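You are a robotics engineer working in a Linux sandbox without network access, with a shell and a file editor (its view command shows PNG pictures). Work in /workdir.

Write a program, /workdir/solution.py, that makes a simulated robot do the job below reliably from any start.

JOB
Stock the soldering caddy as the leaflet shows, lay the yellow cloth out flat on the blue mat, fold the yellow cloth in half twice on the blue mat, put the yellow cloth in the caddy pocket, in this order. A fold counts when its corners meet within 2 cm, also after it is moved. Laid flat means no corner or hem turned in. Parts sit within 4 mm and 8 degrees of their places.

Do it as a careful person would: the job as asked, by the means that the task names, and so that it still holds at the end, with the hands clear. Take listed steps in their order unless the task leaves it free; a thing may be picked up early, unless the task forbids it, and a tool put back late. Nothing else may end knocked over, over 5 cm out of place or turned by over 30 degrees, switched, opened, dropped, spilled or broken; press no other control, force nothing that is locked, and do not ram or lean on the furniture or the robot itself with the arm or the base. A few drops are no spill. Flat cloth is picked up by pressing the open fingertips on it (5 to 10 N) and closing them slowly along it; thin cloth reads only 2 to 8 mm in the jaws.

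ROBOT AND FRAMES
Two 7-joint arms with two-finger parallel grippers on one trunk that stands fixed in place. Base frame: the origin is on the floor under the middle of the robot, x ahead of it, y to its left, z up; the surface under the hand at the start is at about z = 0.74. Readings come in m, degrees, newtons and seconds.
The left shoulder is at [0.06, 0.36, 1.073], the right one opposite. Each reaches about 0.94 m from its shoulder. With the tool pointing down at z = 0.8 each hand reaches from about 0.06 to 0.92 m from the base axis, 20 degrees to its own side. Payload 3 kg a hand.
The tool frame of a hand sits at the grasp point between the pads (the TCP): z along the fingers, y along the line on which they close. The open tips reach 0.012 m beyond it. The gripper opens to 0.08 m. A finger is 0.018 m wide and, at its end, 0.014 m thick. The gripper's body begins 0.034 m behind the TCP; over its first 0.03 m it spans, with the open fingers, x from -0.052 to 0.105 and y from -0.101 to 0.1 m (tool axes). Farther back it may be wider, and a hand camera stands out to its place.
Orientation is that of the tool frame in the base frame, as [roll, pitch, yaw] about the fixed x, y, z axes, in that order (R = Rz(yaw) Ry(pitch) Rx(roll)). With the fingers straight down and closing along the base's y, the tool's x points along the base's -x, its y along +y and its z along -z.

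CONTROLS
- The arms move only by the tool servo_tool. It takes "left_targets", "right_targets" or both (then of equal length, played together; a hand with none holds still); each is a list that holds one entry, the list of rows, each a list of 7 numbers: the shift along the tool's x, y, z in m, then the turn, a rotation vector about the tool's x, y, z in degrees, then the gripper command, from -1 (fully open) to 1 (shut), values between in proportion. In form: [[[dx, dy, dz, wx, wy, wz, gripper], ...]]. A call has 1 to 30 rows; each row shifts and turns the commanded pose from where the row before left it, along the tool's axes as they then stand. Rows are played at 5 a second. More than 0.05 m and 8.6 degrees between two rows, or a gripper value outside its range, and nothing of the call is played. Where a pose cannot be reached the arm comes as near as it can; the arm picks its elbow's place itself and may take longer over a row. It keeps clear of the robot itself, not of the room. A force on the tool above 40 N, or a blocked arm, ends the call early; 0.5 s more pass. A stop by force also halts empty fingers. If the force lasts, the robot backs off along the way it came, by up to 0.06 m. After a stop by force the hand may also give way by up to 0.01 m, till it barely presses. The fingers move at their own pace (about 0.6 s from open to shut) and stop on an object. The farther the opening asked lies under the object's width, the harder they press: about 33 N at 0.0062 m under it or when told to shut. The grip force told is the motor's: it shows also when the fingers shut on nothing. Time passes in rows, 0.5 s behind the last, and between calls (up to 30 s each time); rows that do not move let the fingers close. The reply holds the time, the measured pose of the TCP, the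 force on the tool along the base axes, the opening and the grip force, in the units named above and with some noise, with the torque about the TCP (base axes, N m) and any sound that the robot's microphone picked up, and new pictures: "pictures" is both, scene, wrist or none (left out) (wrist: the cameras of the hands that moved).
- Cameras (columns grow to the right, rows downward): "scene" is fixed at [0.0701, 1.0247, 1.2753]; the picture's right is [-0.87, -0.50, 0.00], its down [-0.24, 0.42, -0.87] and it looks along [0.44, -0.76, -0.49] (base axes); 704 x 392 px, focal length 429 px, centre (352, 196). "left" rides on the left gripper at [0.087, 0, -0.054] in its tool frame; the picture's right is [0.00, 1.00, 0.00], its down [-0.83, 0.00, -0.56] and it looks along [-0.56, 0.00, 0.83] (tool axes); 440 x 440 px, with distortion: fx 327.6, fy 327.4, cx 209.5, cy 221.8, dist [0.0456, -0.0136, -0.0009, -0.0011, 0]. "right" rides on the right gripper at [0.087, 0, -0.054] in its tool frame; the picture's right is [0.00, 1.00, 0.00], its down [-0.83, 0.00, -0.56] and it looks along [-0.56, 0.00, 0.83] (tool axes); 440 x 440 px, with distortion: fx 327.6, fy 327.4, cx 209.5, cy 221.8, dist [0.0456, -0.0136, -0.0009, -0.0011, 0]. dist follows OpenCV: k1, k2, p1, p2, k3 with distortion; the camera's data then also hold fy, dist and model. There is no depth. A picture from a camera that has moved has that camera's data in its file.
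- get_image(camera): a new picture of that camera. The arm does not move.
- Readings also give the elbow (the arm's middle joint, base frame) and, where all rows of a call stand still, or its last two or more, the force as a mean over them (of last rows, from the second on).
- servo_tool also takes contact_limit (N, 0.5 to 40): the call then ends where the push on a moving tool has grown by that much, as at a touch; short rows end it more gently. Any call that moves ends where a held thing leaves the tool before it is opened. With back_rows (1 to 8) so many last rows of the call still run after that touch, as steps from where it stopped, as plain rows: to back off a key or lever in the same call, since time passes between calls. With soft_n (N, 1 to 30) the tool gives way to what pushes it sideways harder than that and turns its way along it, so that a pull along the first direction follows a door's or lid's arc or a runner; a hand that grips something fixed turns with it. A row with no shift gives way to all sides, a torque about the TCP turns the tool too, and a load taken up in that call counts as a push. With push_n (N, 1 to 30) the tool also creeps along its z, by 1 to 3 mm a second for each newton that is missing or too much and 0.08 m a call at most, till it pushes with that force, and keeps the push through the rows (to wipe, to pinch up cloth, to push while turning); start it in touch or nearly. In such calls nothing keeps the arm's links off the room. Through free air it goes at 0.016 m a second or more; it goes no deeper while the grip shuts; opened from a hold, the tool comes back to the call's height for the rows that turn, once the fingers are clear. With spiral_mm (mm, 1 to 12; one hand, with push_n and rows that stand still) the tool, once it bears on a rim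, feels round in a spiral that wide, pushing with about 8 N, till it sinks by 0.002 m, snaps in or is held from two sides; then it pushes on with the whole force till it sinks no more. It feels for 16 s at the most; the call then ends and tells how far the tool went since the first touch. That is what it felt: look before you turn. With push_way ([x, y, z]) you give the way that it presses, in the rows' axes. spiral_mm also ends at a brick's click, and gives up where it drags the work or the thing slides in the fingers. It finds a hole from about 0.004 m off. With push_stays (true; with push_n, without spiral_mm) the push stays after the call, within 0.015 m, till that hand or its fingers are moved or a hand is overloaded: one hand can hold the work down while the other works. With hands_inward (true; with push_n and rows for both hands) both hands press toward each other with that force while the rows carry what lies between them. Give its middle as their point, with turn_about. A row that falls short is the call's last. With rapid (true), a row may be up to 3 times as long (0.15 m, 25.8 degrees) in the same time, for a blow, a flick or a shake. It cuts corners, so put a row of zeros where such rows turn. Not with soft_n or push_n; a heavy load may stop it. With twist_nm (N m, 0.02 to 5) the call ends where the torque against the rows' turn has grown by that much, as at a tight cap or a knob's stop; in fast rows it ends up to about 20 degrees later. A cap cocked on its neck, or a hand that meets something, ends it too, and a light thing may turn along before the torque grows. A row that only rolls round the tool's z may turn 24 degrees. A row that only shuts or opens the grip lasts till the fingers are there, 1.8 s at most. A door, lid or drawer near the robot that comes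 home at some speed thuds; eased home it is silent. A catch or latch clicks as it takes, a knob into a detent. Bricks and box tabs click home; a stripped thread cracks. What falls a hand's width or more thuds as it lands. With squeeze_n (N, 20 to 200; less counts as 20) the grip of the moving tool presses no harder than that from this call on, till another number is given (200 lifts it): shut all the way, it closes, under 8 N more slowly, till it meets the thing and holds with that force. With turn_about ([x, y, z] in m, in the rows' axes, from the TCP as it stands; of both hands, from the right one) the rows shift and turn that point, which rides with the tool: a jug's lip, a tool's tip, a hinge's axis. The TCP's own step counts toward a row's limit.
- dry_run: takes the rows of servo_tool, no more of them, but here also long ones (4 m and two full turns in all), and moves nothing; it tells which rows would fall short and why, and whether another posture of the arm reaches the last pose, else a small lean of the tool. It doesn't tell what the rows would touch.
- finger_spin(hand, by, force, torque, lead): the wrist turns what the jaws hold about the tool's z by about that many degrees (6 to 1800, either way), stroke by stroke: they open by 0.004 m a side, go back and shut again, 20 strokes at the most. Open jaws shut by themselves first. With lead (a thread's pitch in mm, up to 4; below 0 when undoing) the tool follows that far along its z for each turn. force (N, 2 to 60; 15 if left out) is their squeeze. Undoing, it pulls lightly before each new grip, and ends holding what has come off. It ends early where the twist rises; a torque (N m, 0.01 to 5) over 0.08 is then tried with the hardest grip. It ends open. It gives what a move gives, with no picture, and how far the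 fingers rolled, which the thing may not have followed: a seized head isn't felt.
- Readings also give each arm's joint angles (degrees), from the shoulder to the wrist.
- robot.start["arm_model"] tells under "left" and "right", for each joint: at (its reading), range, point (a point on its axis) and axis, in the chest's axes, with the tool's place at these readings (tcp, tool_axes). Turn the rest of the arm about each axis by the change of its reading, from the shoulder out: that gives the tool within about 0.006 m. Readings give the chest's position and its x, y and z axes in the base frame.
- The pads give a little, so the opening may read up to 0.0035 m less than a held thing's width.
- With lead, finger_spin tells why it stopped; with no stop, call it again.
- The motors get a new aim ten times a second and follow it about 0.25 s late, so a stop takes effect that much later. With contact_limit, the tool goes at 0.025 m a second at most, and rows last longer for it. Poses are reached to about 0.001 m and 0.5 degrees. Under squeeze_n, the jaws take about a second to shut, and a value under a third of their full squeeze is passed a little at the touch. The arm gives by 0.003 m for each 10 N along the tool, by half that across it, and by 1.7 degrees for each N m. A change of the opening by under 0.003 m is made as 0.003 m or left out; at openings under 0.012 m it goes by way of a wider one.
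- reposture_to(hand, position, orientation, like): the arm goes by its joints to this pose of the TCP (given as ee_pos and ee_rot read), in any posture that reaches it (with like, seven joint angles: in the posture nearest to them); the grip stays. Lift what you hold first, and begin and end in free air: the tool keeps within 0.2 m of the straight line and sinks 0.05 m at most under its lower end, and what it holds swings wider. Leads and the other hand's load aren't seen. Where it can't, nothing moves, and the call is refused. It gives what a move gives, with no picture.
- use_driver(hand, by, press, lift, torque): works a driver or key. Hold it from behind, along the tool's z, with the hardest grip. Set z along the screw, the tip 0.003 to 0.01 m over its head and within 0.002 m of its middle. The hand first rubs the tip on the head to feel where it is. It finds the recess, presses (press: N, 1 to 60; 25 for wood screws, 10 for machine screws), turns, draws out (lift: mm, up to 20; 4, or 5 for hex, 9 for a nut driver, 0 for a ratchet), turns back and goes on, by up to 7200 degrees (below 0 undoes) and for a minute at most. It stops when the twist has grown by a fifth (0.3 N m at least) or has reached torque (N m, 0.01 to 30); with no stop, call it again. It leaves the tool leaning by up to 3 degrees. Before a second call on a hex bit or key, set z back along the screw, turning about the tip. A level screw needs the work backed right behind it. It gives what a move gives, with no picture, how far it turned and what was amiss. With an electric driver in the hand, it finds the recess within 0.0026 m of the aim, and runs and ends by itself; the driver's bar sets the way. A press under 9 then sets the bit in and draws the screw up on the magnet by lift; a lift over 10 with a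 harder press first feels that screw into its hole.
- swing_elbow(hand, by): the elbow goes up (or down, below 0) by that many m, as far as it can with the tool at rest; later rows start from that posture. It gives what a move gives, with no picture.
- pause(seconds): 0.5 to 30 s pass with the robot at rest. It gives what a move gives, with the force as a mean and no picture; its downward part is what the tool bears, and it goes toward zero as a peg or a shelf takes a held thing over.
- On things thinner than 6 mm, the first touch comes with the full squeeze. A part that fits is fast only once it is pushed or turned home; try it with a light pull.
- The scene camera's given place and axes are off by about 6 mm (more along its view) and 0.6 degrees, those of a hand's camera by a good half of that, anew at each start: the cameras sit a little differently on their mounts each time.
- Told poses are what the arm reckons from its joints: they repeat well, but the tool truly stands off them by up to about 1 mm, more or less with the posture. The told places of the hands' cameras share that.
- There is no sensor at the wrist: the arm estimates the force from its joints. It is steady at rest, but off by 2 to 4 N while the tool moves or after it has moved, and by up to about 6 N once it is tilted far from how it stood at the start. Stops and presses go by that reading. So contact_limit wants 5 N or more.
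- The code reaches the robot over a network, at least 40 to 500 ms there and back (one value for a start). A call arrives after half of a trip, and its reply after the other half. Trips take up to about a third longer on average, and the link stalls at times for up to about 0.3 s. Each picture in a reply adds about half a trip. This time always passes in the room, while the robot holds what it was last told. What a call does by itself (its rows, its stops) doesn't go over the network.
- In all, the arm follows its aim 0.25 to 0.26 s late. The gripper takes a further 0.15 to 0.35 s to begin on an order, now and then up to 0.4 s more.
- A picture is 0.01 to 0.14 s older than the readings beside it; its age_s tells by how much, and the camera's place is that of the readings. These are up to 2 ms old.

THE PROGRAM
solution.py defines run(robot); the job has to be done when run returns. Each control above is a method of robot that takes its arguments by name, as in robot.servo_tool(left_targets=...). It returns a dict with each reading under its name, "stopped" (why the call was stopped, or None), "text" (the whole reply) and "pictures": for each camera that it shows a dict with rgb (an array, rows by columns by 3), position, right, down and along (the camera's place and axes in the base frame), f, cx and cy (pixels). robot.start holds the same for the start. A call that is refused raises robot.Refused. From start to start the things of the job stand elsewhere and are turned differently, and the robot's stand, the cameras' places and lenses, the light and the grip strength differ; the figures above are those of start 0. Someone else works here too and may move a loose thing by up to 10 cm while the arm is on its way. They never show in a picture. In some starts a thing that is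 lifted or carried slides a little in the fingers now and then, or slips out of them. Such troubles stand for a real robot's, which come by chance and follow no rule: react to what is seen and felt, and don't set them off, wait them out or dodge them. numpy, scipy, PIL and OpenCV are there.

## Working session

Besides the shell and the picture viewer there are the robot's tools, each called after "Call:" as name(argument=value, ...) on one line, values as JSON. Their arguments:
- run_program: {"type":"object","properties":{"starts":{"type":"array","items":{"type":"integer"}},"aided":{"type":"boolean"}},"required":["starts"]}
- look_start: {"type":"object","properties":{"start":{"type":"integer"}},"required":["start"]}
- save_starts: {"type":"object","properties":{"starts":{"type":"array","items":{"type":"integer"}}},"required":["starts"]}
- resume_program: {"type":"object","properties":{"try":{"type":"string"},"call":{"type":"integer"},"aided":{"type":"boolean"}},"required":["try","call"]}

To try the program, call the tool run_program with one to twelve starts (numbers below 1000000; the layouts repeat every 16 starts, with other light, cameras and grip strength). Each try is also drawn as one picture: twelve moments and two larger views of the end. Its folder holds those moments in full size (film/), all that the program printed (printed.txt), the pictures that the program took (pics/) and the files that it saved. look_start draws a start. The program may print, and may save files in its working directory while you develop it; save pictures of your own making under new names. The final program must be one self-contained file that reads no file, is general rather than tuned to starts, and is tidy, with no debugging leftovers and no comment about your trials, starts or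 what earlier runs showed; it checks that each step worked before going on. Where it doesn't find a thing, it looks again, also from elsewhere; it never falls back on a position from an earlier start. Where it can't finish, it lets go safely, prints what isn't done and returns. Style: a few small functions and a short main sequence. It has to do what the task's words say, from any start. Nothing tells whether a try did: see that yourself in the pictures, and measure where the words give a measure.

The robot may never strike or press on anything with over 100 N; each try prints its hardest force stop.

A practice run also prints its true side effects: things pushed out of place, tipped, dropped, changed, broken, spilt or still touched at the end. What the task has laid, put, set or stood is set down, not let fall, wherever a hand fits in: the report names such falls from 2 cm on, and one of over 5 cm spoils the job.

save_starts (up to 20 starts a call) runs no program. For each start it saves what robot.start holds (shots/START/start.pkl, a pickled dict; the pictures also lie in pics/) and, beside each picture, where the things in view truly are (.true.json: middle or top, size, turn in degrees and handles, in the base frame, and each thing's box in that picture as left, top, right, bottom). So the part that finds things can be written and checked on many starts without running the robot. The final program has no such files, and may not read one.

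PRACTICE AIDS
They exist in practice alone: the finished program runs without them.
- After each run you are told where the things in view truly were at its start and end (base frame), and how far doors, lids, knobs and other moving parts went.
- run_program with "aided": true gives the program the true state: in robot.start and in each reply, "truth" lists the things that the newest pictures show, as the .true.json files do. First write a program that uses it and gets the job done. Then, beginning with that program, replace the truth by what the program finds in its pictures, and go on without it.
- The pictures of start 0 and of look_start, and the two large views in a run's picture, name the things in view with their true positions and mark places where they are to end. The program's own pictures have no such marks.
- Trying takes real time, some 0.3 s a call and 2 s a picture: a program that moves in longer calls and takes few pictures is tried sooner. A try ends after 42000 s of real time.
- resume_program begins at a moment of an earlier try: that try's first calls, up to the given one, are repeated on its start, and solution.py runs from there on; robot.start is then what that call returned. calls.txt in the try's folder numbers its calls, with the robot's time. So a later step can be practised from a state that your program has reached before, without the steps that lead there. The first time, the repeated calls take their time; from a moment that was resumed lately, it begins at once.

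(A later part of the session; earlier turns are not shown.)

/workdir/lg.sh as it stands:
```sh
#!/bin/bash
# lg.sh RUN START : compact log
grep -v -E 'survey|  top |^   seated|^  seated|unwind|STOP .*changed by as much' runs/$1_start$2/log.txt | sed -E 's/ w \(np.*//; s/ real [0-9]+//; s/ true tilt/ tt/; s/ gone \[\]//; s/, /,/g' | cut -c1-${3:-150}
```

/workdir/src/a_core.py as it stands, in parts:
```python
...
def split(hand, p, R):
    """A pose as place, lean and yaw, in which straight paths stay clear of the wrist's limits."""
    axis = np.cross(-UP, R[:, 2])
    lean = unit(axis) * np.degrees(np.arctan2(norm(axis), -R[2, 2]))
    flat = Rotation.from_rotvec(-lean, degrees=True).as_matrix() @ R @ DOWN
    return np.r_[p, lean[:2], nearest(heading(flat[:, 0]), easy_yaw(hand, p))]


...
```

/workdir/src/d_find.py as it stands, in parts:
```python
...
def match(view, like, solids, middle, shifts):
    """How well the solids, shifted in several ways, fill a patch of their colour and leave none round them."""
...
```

```bash
cd /workdir; ./lg.sh 039 653 200 | sed -n '70,112p'; echo ......; ./lg.sh 039 644 200 | grep -v -E "^   .* again|  hole" | sed -n '5,90p' | cut -c1-170
```

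```text
  in hand 0.09 foot [1.8,1.2,-4.1] turn [-0.0,-1.6,0.0] w 0.0218
   braid box held at [0.443,0.317,0.916] tilt 1 err [-37.0,0.2,156.9] tt 90
== braid box t 330.2
   braid box again 0.38 moved [-0.1 -0.   0. ] at [0.479,0.318,0.759] tilt 90 err [-1.1,0.8,0.0] tt 90
== paste jar t 337.3
  plan paste jar 5.34 126 211 pick [0.536,0.327,0.785,0.0,0.0,-90.0] 0.0270 put [0.613,0.621,0.775,0.0,0.0,-90.0] 0.0480 w [0.034,0.046]
   paste jar again 0.66 moved [0.2 0.  0. ] at [0.536,0.327,0.772] tilt 0 err [-1.1,1.1,0.0] tt 0
  gripped 0.0340 t 352.7 | l [0.5355,0.3268,0.785] F [-0.3,0.5,0.3] w 0.0337
  in hand 0.33 foot [-0.0,-3.3,-2.8] turn [0.0,-0.1,-0.0] w 0.0337
   paste jar held at [0.612,0.621,0.813] tilt 0 err [-0.7,1.0,0.5] tt 1
  down 0.0026 t 362.0 | l [0.6138,0.621,0.7746] F [-1.5,-1.8,5.2] w 0.0337
== braid box t 366.1
   braid box again 0.37 moved [0. 0. 0.] at [0.479,0.318,0.759] tilt 90 err [-1.1,0.8,0.0] tt 90
== tinner pot t 368.8
  plan tinner pot 5.34 630 202 pick [0.504,0.387,0.776,0.0,-0.0,-105.0] 0.0354 put [0.594,0.481,0.766,0.0,-0.0,-105.0] 0.0196 w [0.045,0.057]
   tinner pot again 0.46 moved [0.  0.1 0. ] at [0.504,0.387,0.768] tilt 0 err [-1.2,0.7,0.5] tt 0
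  gripped 0.0450 t 384.4 | l [0.5035,0.3868,0.7758] F [0.6,0.1,0.4] w 0.0448
  in hand 0.33 foot [-0.7,-2.0,-1.2] turn [-0.0,0.3,-0.0] w 0.0448
   tinner pot held at [0.594,0.481,0.808] tilt 0 err [-0.4,0.6,0.5] tt 1
  down 0.0024 t 391.7 | l [0.5937,0.4806,0.7654] F [-1.4,0.3,-0.1] w 0.0448
== braid box t 395.4
   braid box again 0.56 moved [0. 0. 0.] at [0.479,0.318,0.759] tilt 90 err [-1.1,0.8,0.0] tt 90
== braid box t 411.8
   braid box again 0.54 moved [-0.2 -0.3  0. ] at [0.479,0.318,0.759] tilt 90 err [-1.3,0.8,0.0] tt 90
== braid box t 437.2
   braid box again 0.53 moved [-0.5  0.1  0. ] at [0.479,0.318,0.759] tilt 90 err [-1.1,0.8,0.0] tt 90
== braid box t 461.0
   braid box again 0.52 moved [0.  0.1 0. ] at [0.479,0.318,0.759] tilt 90 err [-1.3,0.7,0.0] tt 90
== braid box t 481.5
   braid box again 0.55 moved [-0.5 -0.3  0. ] at [0.479,0.318,0.759] tilt 90 err [-1.1,1.0,0.0] tt 90
== braid box t 506.3
   braid box again 0.50 moved [-0.4 -0.1  0. ] at [0.479,0.317,0.759] tilt 90 err [-0.9,0.5,0.0] tt 90
== braid box t 528.5
   braid box again 0.55 moved [-0.   0.1  0. ] at [0.479,0.318,0.759] tilt 90 err [-1.2,0.8,0.0] tt 90
== braid box t 548.8
   braid box again 0.56 moved [-0.2 -0.5  0. ] at [0.479,0.318,0.759] tilt 90 err [-1.1,0.7,0.0] tt 90
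== braid box t 574.8
   braid box again 0.53 moved [-0.3 -0.2  0. ] at [0.479,0.318,0.759] tilt 90 err [-1.0,0.7,0.0] tt 90
== braid box t 599.9
   braid box again 0.54 moved [0.  0.1 0. ] at [0.479,0.318,0.759] tilt 90 err [-1.2,0.7,0.0] tt 90
== braid box t 624.0
   braid box again 0.53 moved [-0.3 -0.2  0. ] at [0.479,0.318,0.759] tilt 90 err [-1.0,0.8,0.0] tt 90
== braid box t 651.8
......
== swab box t 79.4
  plan swab box 3.82 36 217 pick [0.243,0.558,0.761,-44.665,-32.095,125.7] 0.0957 put [0.375,0.671,0.807,-35.0,0.0,-90.0] 0.1430 w [0.024,0.036]
  gripped 0.0240 t 101.6 | l [0.243,0.5584,0.7619] F [2.6,0.6,1.5] w 0.0235
  in hand 0.81 foot [-0.2,-2.3,-3.1] turn [-0.2,-0.6,0.4] w 0.0235
   swab box held at [0.375,0.671,0.828] tilt 0 err [0.2,0.8,0.8] tt 1
  down 0.0040 t 115.6 | l [0.3751,0.671,0.808] F [-0.7,1.8,1.7] w 0.0235
== swab box t 119.4
  plan swab box 5.33 131 188 pick [0.375,0.671,0.807,0.0,-0.0,-0.0] 0.1911 put [0.512,0.225,0.821,0.0,-0.0,-0.075] 0.0958 w [0.042,0.054]
  gripped 0.0420 t 136.0 | l [0.3759,0.6709,0.8062] F [-1.6,1.1,-0.1] w 0.0418
  in hand 0.46 foot [0.5,0.4,-2.4] turn [0.2,0.1,0.0] w 0.041
   swab box held at [0.511,0.225,0.842] tilt 0 err [1.4,-0.0,-0.3] tt 1
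  down 0.0010 t 146.5 | l [0.5126,0.225,0.8199] F [-0.4,0.7,1.0] w 0.041
== cleaner bottle t 149.8
  plan cleaner bottle 3.87 139 202 pick [0.539,0.575,0.76,-29.455,5.693,-100.94] 0.0062 put [0.455,0.671,0.814,60.0,-0.0,-90.0] 0.1314 w [0.04,0.052]
  gripped 0.0400 t 168.7 | l [0.5388,0.5747,0.7607] F [0.4,-1.1,0.7] w 0.0389
  in hand 0.12 foot [-0.6,2.5,-2.4] turn [-0.0,0.5,-0.1] w 0.0384
   cleaner bottle held at [0.455,0.671,0.836] tilt 0 err [0.1,-1.3,1.7] tt 0
  down 0.0035 t 178.4 | l [0.4553,0.6725,0.814] F [-2.1,-1.8,-2.1] w 0.0384
== cleaner bottle t 182.1
  plan cleaner bottle 5.33 452 203 pick [0.455,0.671,0.806,0.0,-0.0,-90.0] 0.0948 put [0.512,0.287,0.819,0.0,-0.0,-90.075] 0.0326 w [0.04,0.052]
  gripped 0.0400 t 197.7 | l [0.4543,0.6733,0.8058] F [-1.7,1.3,0.9] w 0.0391
  in hand 0.02 foot [1.0,2.6,3.1] turn [-0.0,2.1,0.0] w 0.0391
   cleaner bottle held at [0.513,0.286,0.851] tilt 0 err [0.2,0.6,0.1] tt 0
  down 0.0023 t 207.7 | l [0.5129,0.2874,0.8197] F [-1.5,0.8,0.5] w 0.0391
== flux bottle t 211.3
  plan flux bottle 5.07 98 200 pick [0.584,0.34,0.793,-0.0,0.0,0.0] 0.0200 put [0.46,0.225,0.807,-0.0,0.0,-0.075] 0.0120 w [0.028,0.04]
  gripped 0.0280 t 227.4 | l [0.5849,0.3406,0.7932] F [-2.5,1.6,0.9] w 0.0271
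  in hand 0.33 foot [-2.2,0.3,1.0] turn [0.3,1.1,-0.0] w 0.0269
   flux bottle held at [0.461,0.224,0.845] tilt 0 err [0.7,0.4,1.9] tt 1
  down 0.0037 t 234.9 | l [0.4612,0.2247,0.8086] F [-0.8,1.9,1.1] w 0.0269
== solder tube t 238.4
  plan solder tube 3.90 223 207 pick [0.491,0.552,0.758,-54.999,0.378,89.606] 0.0624 put [0.368,0.675,0.809,-17.499,-30.311,-29.998] 0.2060 w [0.02,0.032]
== solder tube t 264.7
  plan solder tube 3.90 224 207 pick [0.491,0.552,0.758,-54.998,0.422,89.56] 0.0620 put [0.368,0.675,0.809,-17.514,-30.303,-30.027] 0.2060 w [0.02,0.032]
== solder tube t 297.7
  plan solder tube 3.90 223 207 pick [0.491,0.553,0.759,-49.998,0.393,89.55] 0.0600 put [0.367,0.675,0.809,-20.0,-34.641,-30.0] 0.1727 w [0.02,0.032]
== solder tube t 327.4
  plan solder tube 3.90 223 207 pick [0.491,0.553,0.759,-44.999,0.322,89.59] 0.0652 put [0.367,0.676,0.809,-22.516,-38.962,-30.024] 0.1723 w [0.02,0.032]
== solder tube t 358.3
  plan solder tube 3.90 223 207 pick [0.491,0.552,0.758,-54.998,0.419,89.563] 0.0620 put [0.368,0.675,0.809,-17.5,-30.311,-30.0] 0.2060 w [0.02,0.032]
== solder tube t 389.3
  plan solder tube 3.90 222 207 pick [0.491,0.553,0.759,-44.999,0.332,89.577] 0.0640 put [0.367,0.676,0.809,-22.507,-38.967,-30.01] 0.1723 w [0.02,0.032]
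== solder tube t 420.2
  plan solder tube 3.90 222 207 pick [0.491,0.553,0.758,-54.999,0.406,89.577] 0.0620 put [0.368,0.675,0.809,-17.5,-30.311,-30.0] 0.2060 w [0.02,0.032]
== solder tube t 453.7
  plan solder tube 3.90 224 207 pick [0.491,0.552,0.759,-44.999,0.358,89.545] 0.0648 put [0.367,0.676,0.809,-22.484,-38.98,-29.977] 0.1723 w [0.02,0.032]
== solder tube t 483.8
  plan solder tube 3.90 223 207 pick [0.491,0.553,0.759,-49.999,0.339,89.611] 0.0600 put [0.367,0.675,0.809,-20.0,-34.641,-30.0] 0.1727 w [0.02,0.032]
== solder tube t 514.0
  plan solder tube 3.90 224 207 pick [0.491,0.553,0.758,-54.999,0.397,89.586] 0.0620 put [0.368,0.675,0.809,-17.5,-30.311,-30.0] 0.2060 w [0.02,0.032]
== solder tube t 545.0
  plan solder tube 3.90 224 207 pick [0.491,0.552,0.759,-49.999,0.384,89.56] 0.0600 put [0.367,0.675,0.809,-20.0,-34.641,-30.0] 0.1727 w [0.02,0.032]
== solder tube t 575.3
  plan solder tube 3.90 223 207 pick [0.491,0.552,0.759,-44.999,0.31,89.606] 0.0652 put [0.367,0.676,0.809,-22.5,-38.971,-30.0] 0.1723 w [0.02,0.032]
== solder tube t 605.2
  plan solder tube 3.90 222 207 pick [0.491,0.552,0.759,-44.999,0.346,89.559] 0.0640 put [0.367,0.676,0.809,-22.5,-38.971,-30.0] 0.1723 w [0.02,0.032]
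== solder tube t 639.4
  plan solder tube 3.90 224 207 pick [0.491,0.552,0.758,-54.999,0.391,89.593] 0.0620 put [0.368,0.675,0.809,-17.5,-30.311,-30.0] 0.2060 w [0.02,0.032]
== solder tube t 671.4
  plan solder tube 3.90 223 207 pick [0.491,0.552,0.759,-44.999,0.319,89.593] 0.0648 put [0.367,0.676,0.809,-22.5,-38.971,-30.0] 0.1723 w [0.02,0.032]
== solder tube t 704.2
  plan solder tube 3.90 223 207 pick [0.491,0.552,0.759,-49.999,0.355,89.593] 0.0600 put [0.367,0.675,0.809,-20.0,-34.641,-30.0] 0.1727 w [0.02,0.032]
== solder tube t 738.5
  plan solder tube 3.90 223 207 pick [0.491,0.552,0.759,-44.999,0.331,89.579] 0.0652 put [0.367,0.676,0.809,-22.5,-38.971,-30.0] 0.1723 w [0.02,0.032]
== solder tube t 771.0
  plan solder tube 3.90 223 207 pick [0.491,0.552,0.759,-49.999,0.386,89.557] 0.0604 put [0.367,0.675,0.809,-20.0,-34.641,-30.0] 0.1727 w [0.02,0.032]
== solder tube t 803.1
  plan solder tube 3.90 224 207 pick [0.491,0.552,0.758,-54.999,0.403,89.58] 0.0620 put [0.368,0.675,0.809,-17.5,-30.311,-30.0] 0.2060 w [0.02,0.032]
== solder tube t 837.7
  plan solder tube 3.90 223 207 pick [0.491,0.552,0.759,-49.999,0.383,89.561] 0.0600 put [0.367,0.675,0.809,-20.005,-34.638,-30.008] 0.1727 w [0.02,0.032]
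== solder tube t 871.3
  plan solder tube 3.90 223 207 pick [0.491,0.552,0.759,-44.999,0.354,89.549] 0.0652 put [0.367,0.676,0.809,-22.5,-38.971,-30.0] 0.1723 w [0.02,0.032]
== solder tube t 903.3
  plan solder tube 3.90 224 207 pick [0.491,0.552,0.759,-49.998,0.407,89.534] 0.0596 put [0.367,0.675,0.809,-20.0,-34.641,-30.0] 0.1727 w [0.02,0.032]
== solder tube t 938.0
  plan solder tube 4.09 223 205 pick [0.491,0.531,0.759,-49.998,0.404,89.537] 0.0392 put [0.367,0.676,0.788,-20.022,-34.628,-30.037] 0.1362 w [0.02,0.032]
END stock t 978.7 | l [0.4729,0.4823,1.0675] F [-1.4,-0.3,0.5] w 0.0797 | r [0.4199,-0.6598,1.1002] F [-0.3,0.2,-0.2] w 0.0799
state [[0.527,-0.11,0.743],[0.511,-0.207,0.741],[0.411,-0.234,0.741],[0.356,-0.118,0.751]] open 0.32 top 0.79 
  place [0.29,-0.1] 30.0 [0.011,0.07,0.067,0.174,-0.001,0.067,0.327,0.4,0.215,-0.001,0.002,0.273,0.201,0.192,0.021,0.178,0.281,0.187,0.218,0.13,0.153]
  place [0.245,-0.21] 48.0 [0.036,0.158,0.054,0.054,0.092,0.054,0.206,0.037,0.162,0.098,0.368,0.04,0.128,0.199,0.033,0.109]
  place [0.27,-0.185] 43.0 [0.067,0.191,0.043,0.04,0.095,0.043,0.283,0.195,0.069,0.048,0.042,0.216,0.229,0.069,0.096,0.116]
state [[0.527,-0.11,0.743],[0.511,-0.207,0.741],[0.411,-0.234,0.741],[0.356,-0.118,0.751]] open 0.32 top 0.79 
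  flat? 0.309 [0.1791,0.1804] [0.009,0.003,0.065,0.014] 0.0468
  plan 0.0001 right [[0.5225,-0.1184],[0.4705,-0.2787]] 0.0907
pinched Pinch 1 stretch [ 0.15 -0.1 ] t 1012.5 | l [0.487,-0.1144,0.7553] F [1.2,0.3,6.2] w 0.0043 | r [0.4352,-0.2704,0.7562] F [2.5,-4.1,5.4] w 0.0077
tightened 0.164 to 0.279 t 1023.7 | l [0.5551,0.0424,1.0423] F [-0.7,-3.0,-0.9] w 0.0026 | r [0.6959,-0.1988,1.0418] F [-0.1,0.0,0.8] w 0.0034
```

```bash
cd /workdir; grep -n -A14 "== solder tube t 238" runs/039_start644/log.txt | cut -c1-260; grep -n -A8 "== solder tube t 297" runs/039_start644/log.txt | cut -c1-260; sed -n 1,99p src/c_parts.py
```

```text
68:== solder tube t 238.4 real 651
69-   solder tube again 0.90 moved [-0.  0.  0.] gone [] at [0.491, 0.522, 0.75] tilt 90 err [-0.2, 1.4, -0.0] true tilt 90
70-  top solder tube [0.001, 0.04] 0.0
71-  plan solder tube 3.90 223 207 pick [0.491, 0.552, 0.758, -54.999, 0.378, 89.606] 0.0624 put [0.368, 0.675, 0.809, -17.499, -30.311, -29.998] 0.2060 w [0.02, 0.032]
72-   solder tube again 0.86 moved [0.1 0.2 0. ] gone ['tinner pot'] at [0.491, 0.523, 0.75] tilt 90 err [-0.1, 1.6, -0.0] true tilt 90
73-  top solder tube [0.09, 0.001] 0.0391
74-  unwind left [29.3, -27.2, -36.9, 145.1, -23.4, 46.2, -161.2] [11.6, -23.3, -20.0, 145.7, -11.7, 43.7, -169.8]
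75-  seated swab box [1.0, 1.0, 1.0] 0.66 [-0.4, 1.6, -0.2] 2.6
76-  seated cleaner bottle [1.0, 1.0, 1.0] 0.28 [1.5, -0.7, -0.4] 6.5
77-  seated flux bottle [1.0, 1.0, 1.0] 0.58 [-1.5, -0.1, 1.6] 7.8
78-   solder tube survey 0.91 at [0.491, 0.522, 0.75] tilt 90 err [-0.1, 1.2, -0.0] true tilt 90
79-  top braid box [0.143, -0.143, 0.005, -0.005] 0
80-   braid box survey 0.64 at [0.28, 0.378, 0.771] tilt 16 err [-0.4, 0.9, -1.1] true tilt 16
81-   mask bottle survey 0.77 at [0.307, 0.432, 0.786] tilt 0 err [-0.9, 1.0, 0.0] true tilt 0
82-   tinner pot survey 0.63 at [0.376, 0.492, 0.76] tilt 11 err [-0.5, 1.3, -1.9] true tilt 15
100:== solder tube t 297.7 real 768
101-   solder tube again 0.88 moved [-0.2 -0.   0. ] gone [] at [0.491, 0.523, 0.75] tilt 90 err [-0.2, 1.5, 0.0] true tilt 90
102-  top solder tube [0.002, 0.049] 0.0
103-  plan solder tube 3.90 223 207 pick [0.491, 0.553, 0.759, -49.998, 0.393, 89.55] 0.0600 put [0.367, 0.675, 0.809, -20.0, -34.641, -30.0] 0.1727 w [0.02, 0.032]
104-  unwind left [-11.6, 18.9, -28.1, 119.9, 43.1, 86.2, 27.6] [-48.4, 16.8, 10.8, 120.9, 34.4, 80.0, 34.4]
105-   solder tube again 0.91 moved [ 0.2  0.1 -0. ] gone ['tinner pot'] at [0.491, 0.523, 0.75] tilt 90 err [-0.1, 1.6, -0.0] true tilt 90
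106-  top solder tube [0.052, 0.001] 0.0467
107-  seated swab box [1.0, 1.0, 1.0] 0.58 [0.0, -0.2, -0.5] 3.6
108-  seated cleaner bottle [1.0, 1.0, 1.0] 0.22 [3.0, 3.1, -2.4] 11.6
# ---------------------------------------------------------------- the parts and the caddy

BOARD, HOLE_FLOOR, CADDY_TOP = 0.75, 0.754, 0.772


class Part:
    """A part with its hole and colours. Its own axes have z toward its top and a box's wide side along x.

    A round part is given by (height, radius) pairs from its foot up, a box by its size, a lid by its height, all in mm.
    """

    def __init__(self, name, hole, colours, profile=None, size=None, lid=0):
        self.name, self.hole, self.colours, self.is_box = name, np.array(hole) / 1000, colours, profile is None
        self.size = np.array(size or [2 * profile[0][1]] * 2 + [profile[-1][0]]) / 1000
        self.pose, self.seated, self.sure, self.views = None, False, 0, []
        self.lid, half = lid / 1000, self.size / 2
        if self.is_box:
            self.solids, self.shoulder = [box(-half, half)], half[2]
        else:
            rims = [circle(r / 1000, z / 1000 - half[2]) for z, r in profile]
            self.solids, self.shoulder = [np.r_[a, b] for a, b in zip(rims, rims[1:]) if b[0, 2] > a[0, 2]], rims[1][0, 2]

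    def at(self, pose=None):
        p, R = pose or self.pose
        return [p + corners @ R.T for corners in self.solids]

    def depth(self, R):
        """How far the part reaches below its middle."""
        return -(np.vstack(self.solids) @ R[2]).min()

    def tilt(self):
        return np.degrees(np.arccos(np.clip(self.pose[1][2, 2], -1, 1)))


def leaflet_parts():
    """The parts in the order of the leaflet's steps; colours are multiples of the board's grey."""
    return [
        Part("swab box", (78, -31), [(1.64, 1.09, 1.2), (0.61, 0.31, 0.4)], size=(42, 24, 76)),
        Part("cleaner bottle", (78, 31), [(2.44, 2.26, 2.1), (1.39, 1.31, 1.0)], [(0, 20), (74.5, 20), (79, 11), (92, 11)]),
        Part("flux bottle", (26, -31), [(1.25, 0.66, 0.07), (1.27, 0.86, 0.46)], [(0, 14), (54, 14), (58, 8), (66, 8), (66, 4), (81, 1)]),
        Part("solder tube", (26, 31), [(0.1, 0.42, 0.95), (0.41, 0.65, 1.22)], [(0, 10), (78, 10)], lid=8),
        Part("braid box", (-22, -31), [(0.25, 0.18, 0.23), (0.05, 0.02, 0.03)], size=(48, 18, 52)),
        Part("mask bottle", (-22, 31), [(0.49, 0.17, 0.74), (0.88, 0.58, 1.09)], [(0, 12), (48, 12), (52, 7), (60, 7), (60, 3.5), (72, 1)]),
        Part("tinner pot", (-74, 31), [(1.1, 0.2, 0.1), (1.73, 0.71, 0.66)], [(0, 22.5), (35, 22.5)], lid=8),
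        Part("paste jar", (-74, -31), [(0.15, 0.84, 0.34), (0.58, 0.9, 0.6)], [(0, 17), (44, 17)], lid=10),
    ]


BACKGROUNDS = [(0.63, 0.79, 0.8), (0.52, 0.66, 0.64), (0.5, 0.83, 0.94), (0.23, 0.49, 0.62), (0.08, 0.19, 0.26), (0.65, 0.71, 0.42), (1.7, 1.36, 0.2)]


def hole_rim(part, wider):
    """The outline of a part's hole, or of the ring round it, in the caddy's axes."""
    x, y = part.size[1::-1] / 2 + 0.001 + wider
    return np.r_[part.hole, 0] + (box((-x, -y, 0), (x, y, 0))[::2] if part.is_box else circle(x, 0))


def dark_rims(parts):
    """The outlines of the dark patches on the caddy's top; the first two rings are too pale to count."""
    return [hole_rim(part, 0.003 * (i > 1)) for i, part in enumerate(parts)]


def find_caddy(view, parts):
    """The caddy's pose, roughly, from the pattern of its holes; None if it isn't in the picture."""
    step, best = 0.003, (0.45, None)
    centre = view.on_level([view.K[:2, 2]], CADDY_TOP)[0]
    grid = centre + np.mgrid[-0.3:0.3:step, -0.3:0.3:step, 0:1][..., 0].transpose(1, 2, 0)
    top = sample(view.rgb.min(2), view.pixels(grid))
    for yaw in range(-180, 180, 5):
        R, pattern = turn(UP, yaw), np.full((85, 85), 0.5, np.float32)
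        for rim, shade in zip([box((-0.106, -0.065, 0), (0.106, 0.065, 0))] + dark_rims(parts), [1.0] + [0.0] * 8):
            cv2.fillConvexPoly(pattern, cv2.convexHull(np.int32(((rim @ R.T)[:, 1::-1] / step + 42) * 16)), shade, shift=4)
        _, score, _, (column, row) = cv2.minMaxLoc(cv2.matchTemplate(top, pattern, cv2.TM_CCOEFF_NORMED))
        if score > best[0]:
            best = score, (grid[row + 42, column + 42], R)
    log("  caddy", best[0])  #DEV
    return best[1]


def fit_caddy(views, parts, caddy, mount, freedom, reaches):
    """The caddy's pose and the camera's mount that bring the rings of the empty holes into line with the pictures."""
    rims = [rim for rim, part in zip(dark_rims(parts), parts) if not part.seated]
    solids = [solid for part in parts if part.pose for solid in part.at()]
    darks = [np.where(v.covered_by([*v.fingers, *solids], 4), np.nan, -v.rgb.min(2) / 100) for v in views]
    x = np.zeros(12)

    def misfits(x):
        p, R = shifted(caddy, (x * freedom)[:6])
        for view in views:
            view.aim(mount + (x * freedom)[6:])
        return [misfit(v, p + (points - now[0]) @ now[1] @ R.T, *rest) * v.scale(p) / 2000 for v, (points, *rest) in zip(views, marks)]

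    for reach in reaches:
        now = shifted(caddy, (x * freedom)[:6])
        marks = [edges(v, dark, [now[0] + rim @ now[1].T for rim in rims], reach) for v, dark in zip(views, darks)]
        x = best_fit(misfits, x, reach)
        misfits(x)
    fit_caddy.last = marks, misfits(x)  #DEV
    return shifted(caddy, (x * freedom)[:6]), mount + (x * freedom)[6:]
```

```bash
cd /workdir; cat t_plan3.py; cat t_why.py | head -40; cat fake.py; cat off.py | head -50
```

```text
# offline: plan the whole stocking for all layouts (+ random moves) with a mock rig. args: seed0 layouts...
from t_find import *
poses={int(r[-3:])%16:q for r,q in pickle.load(open('v/poses.pkl','rb')).items()}
class Rb:
    class Refused(Exception): pass
    def __init__(s): s.start=pickle.load(open('/workdir/shots/0/start.pkl','rb'))
    def dry_run(s,**k): return {'text':'every row is in reach'}
S.log=lambda *a: LOG.append(' '.join(str(np.round(x,3).tolist() if isinstance(x,np.ndarray) else x) for x in a))
seed=int(sys.argv[1])
for L in map(int,sys.argv[2:]):
    LOG=[]; rng=np.random.default_rng(seed*100+L); T=start_truth(L); parts=S.leaflet_parts(); bc=T['caddy board']['centre']
    c=(np.array([bc[0],bc[1]+.035,.772]),np.eye(3)); rig=S.Rig(Rb()); b=S.Bench.__new__(S.Bench); b.caddy,b.parts=c,parts
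    b.grid=np.mgrid[-0.36:0.46:S.CELL,-0.4:0.66:S.CELL,0:1][...,0].transpose(1,2,0)+S.above(c[0],0)
    b.free=(b.grid[...,0]<bc[0]+.2)|(b.grid[...,1]>bc[1]+.23)
    for i,p in enumerate(parts):
        if L in poses: p.pose=poses[L][i]
        else:
            t=T[TN.get(p.name,p.name)]; R=S.turn(S.UP,t['yaw'])@S.turn([1,0,0],t['tilt']); p.pose=(np.array(t['centre']),R)
        if p.tilt()>135 or 45<p.tilt() and rng.random()<.5 and seed: p.pose=(p.pose[0],p.pose[1]@S.turn([0,1,0],180))
    note=''
    if seed:
        p=parts[rng.integers(8)]; ter=S.Terrain(b,b.solids([p]))
        for k in range(200):
            R=S.turn(S.UP,rng.uniform(0,360))@(S.turn([1,0,0],90) if rng.random()<.6 else np.eye(3))
            q=S.above(p.pose[0][:2]+rng.uniform(-.1,.1,2),p.depth(R)); on=abs(q[0]-bc[0])<.135 and q[1]<bc[1]+.25; q[2]+=.01*on
            if q[0]>bc[0]-.18 and q[0]<bc[0]+.24 and ter.room(S.skin(p.at((q+S.UP*.001,R)),.005)).min()>.003: p.pose=(q,R); note='%s at %s tilt %.0f'%(p.name,(q-c[0]).round(2),p.tilt()); break
    out=[]; aside=[]; t0=time.time()
    for p in parts: p.views=[1]
    def shift(rig,b,who,seat):
        plan=S.plan_shift(rig,b,who,seat)
        if not plan: out.append('('+who.name[:4]+')'); return None
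        who.pose=plan[3]; who.views=[]; who.seated=S.norm(plan[3][0]-b.seat(who,0)[0])<.001
        out.append(who.name[:4]+('!' if who.seated else '^' if who.tilt()<2 else '_')+('' if seat else '*')+('T' if plan[2]-plan[1]<.01 else '')); return True
    S.shift=shift; S.say=lambda *a: None
    for it in range(22):
        if not S.advance(rig,b,aside): break
    print(L,'OK ' if all(p.seated for p in parts) else 'BAD',' '.join(out),'%.0fs'%(time.time()-t0),note,flush=True)
    if len(sys.argv)==3: print('\n'.join(l for l in LOG))
from t_find import *
np.set_printoptions(precision=4,suppress=True,linewidth=200)
poses=pickle.load(open('v/poses.pkl','rb'))
run=[r for r in cal if r.endswith(sys.argv[1])][0]; k=int(sys.argv[2]); ns=int(sys.argv[3])
c,V,parts,T=load(run); b=S.Bench(c,parts,V[4:7])
for v in V[:7]: b.note(v)
for p,q in zip(parts,poses[run]): p.pose=q
for p in parts:
    if p.is_box: S.find_top(V[4:7],[S.likeness(v,p,parts) for v in V[4:7]],p)
for p in parts[:ns]: p.pose=b.seat(p,90); p.seated=True
part=parts[k]; print(part.name,part.pose[0],part.tilt(),'caddy',c[0], T[TN.get(part.name,part.name)])
here=S.Terrain(b,b.solids()); there=S.Terrain(b,b.solids([part]))
print('boxed',S.boxed_in(b,part),[(round(p[0],2),S.split('left',*p[1]).round(3).tolist(),p[3]-p[2]) for p in S.picks(part,here)[:4]])
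rows=[]
for pose,w,worth in S.grips_on(part):
    p,R=pose; f=S.FINGER_SKIN+[0,(w+S.TIGHT)/2,0]; f=np.r_[f,f*[1,-1,1]]
    rows.append((here.room(S.placed(f,S.raised(pose,-.001))).min(),there.room(S.placed(f,S.raised(pose,-.001))).min(),here.room(S.placed(S.PALM_SKIN,S.raised(pose,-.003))).min()-.005,w,S.reach_left('left',p,R),S.reach_left('left',S.above(p,S.CRUISE),R),*S.split('left',p,R)))
rows=np.array(sorted(rows,key=lambda r:-min(r[0],r[2],r[4]/10+.001))); print(rows[:8])
# smoke test: a robot that only integrates rows and hands out saved pictures
from off import *
import pickle
from scipy.spatial.transform import Rotation as Ro
class Fake:
    class Refused(Exception): pass
    def __init__(s,start,files):
        s.start=pickle.load(open(f'/workdir/shots/{start%16}/start.pkl','rb')); s.start['truth']=list(start_truth(start).values()); s.n=dict(s.start); s.files=list(files); s.calls=0
    def servo_tool(s,**k):
        s.calls+=1; n=dict(s.n)
        for h in('left','right'):
            if h+'_targets' in k:
                rows=k[h+'_targets'][0]; assert 1<=len(rows)<=30,len(rows)
                p=np.array(n[h+'_ee_pos']); R=Ro.from_euler('xyz',n[h+'_ee_rot'],degrees=True)
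                for r in rows:
                    assert np.linalg.norm(r[:3])<=.05 and np.linalg.norm(r[3:6])<=8.6,r
                    p=p+R.apply(r[:3]); R=R*Ro.from_rotvec(r[3:6],degrees=True); assert p[2]>.750,p
                n[h+'_ee_pos']=p.round(4).tolist(); n[h+'_ee_rot']=R.as_euler('xyz',degrees=True).round(2).tolist(); n[h+'_grip_width']=max(.004,(1-r[6])*.04)
        if 'left_targets' in k and 'right_targets' in k: assert len(k['left_targets'][0])==len(k['right_targets'][0])
        n['text']=''; n['t']=round(n['t']+len(rows)/5+.7,1); s.n=n; return n
    def reposture_to(s,**k): return s.n
    def dry_run(s,**k): return {'text':'every row is in reach'}
    def get_image(s,camera):
        if s.n[camera+'_ee_pos'][2]>1.1 and len(s.files)>1 or not hasattr(s,'f'): s.f=s.files.pop(0)
        return {'pictures':{camera:shot(s.f)}}
if __name__=='__main__':
    r=Fake(49,[f'runs/010_start49/pics/{k:03d}_right.png' for k in (80,89,97,97,97)])
    S.corner_below=lambda rig,hand,way,outward: rig.pose(hand)[0][:2]+way*.07+outward*.018
    S.note_truth(r.start); S.run(r); print(r.calls,r.n['t']); print(open('/tmp/off/log.txt').read()[-1500:])
# offline helpers: load solution.py as a module, load saved pictures as shots
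import json,glob,os,cv2,numpy as np,importlib.util,sys
os.makedirs('/tmp/off',exist_ok=True); _c=os.getcwd(); os.chdir('/tmp/off')
spec=importlib.util.spec_from_file_location('S','/workdir/solution.py'); S=importlib.util.module_from_spec(spec); spec.loader.exec_module(S); os.chdir(_c)
def shot(f):
    j=json.load(open(f[:-3]+'json')); d={k:(np.array(v) if isinstance(v,list) else v) for k,v in j.items()}
    d['rgb']=np.ascontiguousarray(cv2.imread(f)[:,:,::-1]); return d
def view(f): return S.View(shot(f),np.zeros(6))
def start_truth(s):
    T={}
    for f in glob.glob(f'/workdir/shots/{s%16}/pics/*.true.json'):
        d=json.load(open(f)); d=d if isinstance(d,list) else d.get('things',d)
        for t in d: T[t['name']]=t
    return T
def pics(run,cam='right'): return sorted(glob.glob(run+f'/pics/*{cam}.png'),key=lambda f:int(os.path.basename(f).split('_')[0]))
def grid(ims,cols,out='/workdir/v/m.png'):
    ims=list(ims)
    while len(ims)%cols: ims.append(ims[0]*0)
    cv2.imwrite(out,np.vstack([np.hstack(ims[i:i+cols]) for i in range(0,len(ims),cols)]))
def wview(f,opening=.08,mount=np.zeros(6)):
    s=shot(f); C=np.c_[s['right'],s['down'],s['along']]; T=np.array([[0,1,0],[-.829,0,-.559],[-.559,0,.829]]).T
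    R=S.Rotation.from_matrix(C@T.T).as_matrix(); p=s['position']-R@S.LENS
    v=S.View(s,mount,p+S.fingers(opening)@R.T); v.tool=(p,R); return v
def draw(v,solids,im=None,k=2,col=(0,255,255)):
    if im is None: im=cv2.resize(v.shot['rgb'][:,:,::-1],None,fx=k,fy=k,interpolation=cv2.INTER_CUBIC)
    for c in solids: cv2.polylines(im,[cv2.convexHull(np.int32(((v.pixels(c)+.5)*k-.5)*16))],True,col,1,cv2.LINE_AA,shift=4)
    return im
```

```bash
cd /workdir; for s in 640 641 642 643 650 651 652 653; do grep -H -E "pinched Pinch 4|TWICE" runs/039_start$s/log.txt | sed -E 's/runs.039_start//; s/.log.txt//; s/real [0-9]+//; s/F \[[^]]*\]//g; s/xy \[\[.*\]\]//' | cut -c1-170; done; grep -n "12[12][0-9]\.[0-9] s" runs/039_start653/calls.txt | head; cat mp.py | head -20
```

```text
640:TWICE gaps [13, 14, 15, 24, 24, 29]  z [17, 4, 1, 25] top 25 open 0.26
640:pinched Pinch 4 stretch [0.28 0.11] t 870.0  | l [0.5426, -0.251, 0.7572]  w 0.0038 | r [0.6051, -0.3546, 0.7658]  w 0.0
640:TWICE gaps [15, 17, 21, 27, 30, 32]  z [15, 1, 1, 26] top 26 open 0.26
640:pinched Pinch 4 stretch [0.28 0.11] t 896.1  | l [0.5472, -0.244, 0.7558]  w 0.0068 | r [0.6063, -0.3494, 0.7654]  w 0.0024
641:TWICE gaps [2, 9, 10, 25, 32, 34]  z [1, 2, 5, 1] top 17 open 0.27
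641:pinched Pinch 4 stretch [0.2  0.12] t 820.9  | l [0.5256, -0.1489, 0.7587]  w 0.0063 | r [0.6038, -0.2342, 0.7572]  w 0.0038
641:TWICE gaps [9, 13, 15, 15, 19, 28]  z [16, 24, 1, 12] top 24 open 0.27
641:pinched Pinch 4 stretch [0.2  0.12] t 1279.7  | l [0.5362, -0.1476, 0.7602]  w 0.0086 | r [0.6116, -0.2376, 0.7583]  w 0.0061
642:TWICE gaps [19, 20, 20, 29, 31, 34]  z [12, 1, 8, 28] top 28 open 0.26
642:pinched Pinch 4 stretch [0.16 0.13] t 903.6  | l [0.5505, -0.0806, 0.7556]  w 0.0086 | r [0.6155, -0.1815, 0.7613]  w 0.0076
643:TWICE gaps [15, 17, 23, 26, 30, 31]  z [8, 25, 1, 12] top 25 open 0.26
643:pinched Pinch 4 stretch [0.27 0.05] t 1353.3  | l [0.4754, -0.2721, 0.7558]  w 0.0043 | r [0.5403, -0.3766, 0.7592]  w 0.0073
650:TWICE gaps [10, 15, 23, 23, 24, 27]  z [1, 1, 8, 10] top 36 open 0.26
650:pinched Pinch 4 stretch [0.29 0.07] t 779.0  | l [0.5016, -0.2819, 0.7571]  w 0.0031 | r [0.5613, -0.3817, 0.7621]  w 0.0047
650:TWICE gaps [10, 11, 17, 23, 25, 26]  z [1, 1, 16, 10] top 22 open 0.26
650:pinched Pinch 4 stretch [0.28 0.08] t 810.7  | l [0.5049, -0.275, 0.7551]  w 0.0034 | r [0.5664, -0.3747, 0.7582]  w 0.0034
651:TWICE gaps [6, 11, 16, 16, 16, 18]  z [9, 4, 5, 1] top 25 open 0.26
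651:pinched Pinch 4 stretch [0.23 0.13] t 729.2  | l [0.5388, -0.183, 0.7556]  w 0.0036 | r [0.6144, -0.2743, 0.763]  w 0.003
651:TWICE gaps [6, 9, 12, 18, 18, 18]  z [10, 4, 6, 1] top 23 open 0.25
651:pinched Pinch 4 stretch [0.23 0.14] t 755.9  | l [0.5454, -0.1746, 0.7552]  w 0.0039 | r [0.6246, -0.2669, 0.7637]  w 0.003
651:TWICE gaps [16, 25, 31, 33, 33, 50]  z [1, 25, 7, 1] top 39 open 0.27
652:TWICE gaps [7, 11, 11, 20, 27, 30]  z [1, 1, 6, 7] top 21 open 0.27
652:pinched Pinch 4 stretch [0.26 0.06] t 1012.8  | l [0.477, -0.2706, 0.7559]  w 0.0065 | r [0.5414, -0.3696, 0.7627]  w 0.0032
652:TWICE gaps [2, 5, 6, 26, 30, 31]  z [1, 1, 6, 4] top 19 open 0.26
652:pinched Pinch 4 stretch [0.26 0.07] t 1042.9  | l [0.487, -0.2645, 0.7564]  w 0.0036 | r [0.5531, -0.365, 0.7636]  w 0.0029
653:TWICE gaps [6, 12, 13, 15, 17, 21]  z [11, 6, 1, 1] top 26 open 0.26
653:pinched Pinch 4 stretch [0.29 0.1 ] t 1228.9  | l [0.53, -0.2731, 0.758]  w 0.0037 | r [0.5928, -0.3717, 0.7575]  w 0.0041
653:TWICE gaps [12, 13, 20, 22, 24, 27]  z [23, 1, 3, 21] top 23 open 0.26
653:pinched Pinch 4 stretch [0.29 0.1 ] t 1545.2  | l [0.532, -0.2682, 0.7561]  w 0.0019 | r [0.5913, -0.3705, 0.7571]  w 0.0081
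653:TWICE gaps [13, 17, 18, 20, 23, 30]  z [21, 1, 2, 18] top 21 open 0.25
653:pinched Pinch 4 stretch [0.29 0.11] t 1573.6  | l [0.5385, -0.2637, 0.7562]  w 0.0078 | r [0.5987, -0.3686, 0.7607]  w 0.0033
507:507 1214.1 s servo_tool
508:508 1214.2 s get_image
509:509 1218.9 s servo_tool
510:510 1221.8 s servo_tool
511:511 1223.8 s servo_tool
512:512 1227.5 s servo_tool
513:513 1228.9 s servo_tool
#!/usr/bin/env python3
# mp.py cols scale crop(y0:y1 or -) RUN:name,name ...   names like 125r, or -3l (3rd picture of that camera from the end)
import sys,glob,cv2,numpy as np,os
cols=int(sys.argv[1]); sc=float(sys.argv[2]); y0,y1=(0,440) if sys.argv[3]=='-' else map(int,sys.argv[3].split(':')); ims=[]
for a in sys.argv[4:]:
    r,names=a.split(':'); run=sorted(glob.glob('runs/'+r.replace('_','_start')+'*'))[0]
    for n in names.split(','):
        cam={'l':'left','r':'right'}[n[-1]]; k=int(n[:-1]); f=sorted(glob.glob(f'{run}/pics/*_{cam}.png'))[k] if k<0 else f'{run}/pics/{k:03d}_{cam}.png'
        im=cv2.imread(f)[::-1,::-1][y0:y1]; im=cv2.resize(im,None,fx=sc,fy=sc,interpolation=cv2.INTER_AREA if sc<1 else cv2.INTER_CUBIC)
        cv2.putText(im,run[-3:]+':'+os.path.basename(f)[:5],(3,im.shape[0]-5),0,.45,(0,0,255),1); ims.append(im)
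while len(ims)%cols: ims.append(ims[0]*0)
cv2.imwrite('v/m.png',np.vstack([np.hstack(ims[i:i+cols]) for i in range(0,len(ims),cols)]))
```

```bash
cd /workdir; cat > t_at.py <<'E'
# picture numbers near log lines: t_at.py RUN START pattern -> call numbers
import sys,re
r='runs/%s_start%s/'%(sys.argv[1],sys.argv[2]); C=[(float(l.split()[1]),int(l.split()[0])) for l in open(r+'calls.txt') if re.match(r' *\d+ +[\d.]+ s',l)]
print(*[min(C,key=lambda c:abs(c[0]-float(re.search(r' t ([\d.]+)',l)[1])))[1] for l in open(r+'log.txt') if re.search(sys.argv[3],l)])
E
for s in 640 651 652 653 650; do python3 t_at.py 039 $s "pinched Pinch 4"; done; ls runs/039_start651/pics | tail -50 | tr '\n' ' '
```

```text
386 396
328 338
413 423
513 635 646
349 361
512_right.json 512_right.png 513_left.json 513_left.png 513_right.json 513_right.png 515_left.json 515_left.png 515_right.json 515_right.png 516_left.json 516_left.png 516_right.json 516_right.png 517_left.json 517_left.png 517_right.json 517_right.png 522_right.json 522_right.png 526_right.json 526_right.png 530_right.json 530_right.png 533_right.json 533_right.png 538_right.json 538_right.png 542_right.json 542_right.png 545_right.json 545_right.png 549_right.json 549_right.png 555_left.json 555_left.png 555_right.json 555_right.png 556_left.json 556_left.png 556_right.json 556_right.png 558_left.json 558_left.png 558_right.json 558_right.png 560_left.json 560_left.png 560_right.json 560_right.png 
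```

```bash
cd /workdir; ls runs/039_start651/pics/*.png | awk -F/ '{print $4}' | awk -F_ '$1>305 && $1<345' | tr '\n' ' '; python3 mp.py 5 0.8 - 039_651:324r,328l,328r,338l,338r 039_640:382r,386l,386r,396l,396r 039_653:508r,513l,513r,635l,635r 2>&1 | tail -1; ls runs/039_start640/pics/*.png | awk -F/ '{print $4}' | awk -F_ '$1>375 && $1<400' | tr '\n' ' '
```

```text
307_right.png 312_left.png 312_right.png 313_left.png 313_right.png 316_left.png 316_right.png 318_left.png 318_right.png 323_right.png 327_right.png 336_right.png 341_left.png 341_right.png 342_left.png 342_right.png 344_left.png 344_right.png TypeError: 'NoneType' object is not subscriptable
378_left.png 378_right.png 379_left.png 379_right.png 382_left.png 382_right.png 384_left.png 384_right.png 389_right.png 393_right.png 398_left.png 398_right.png 
```

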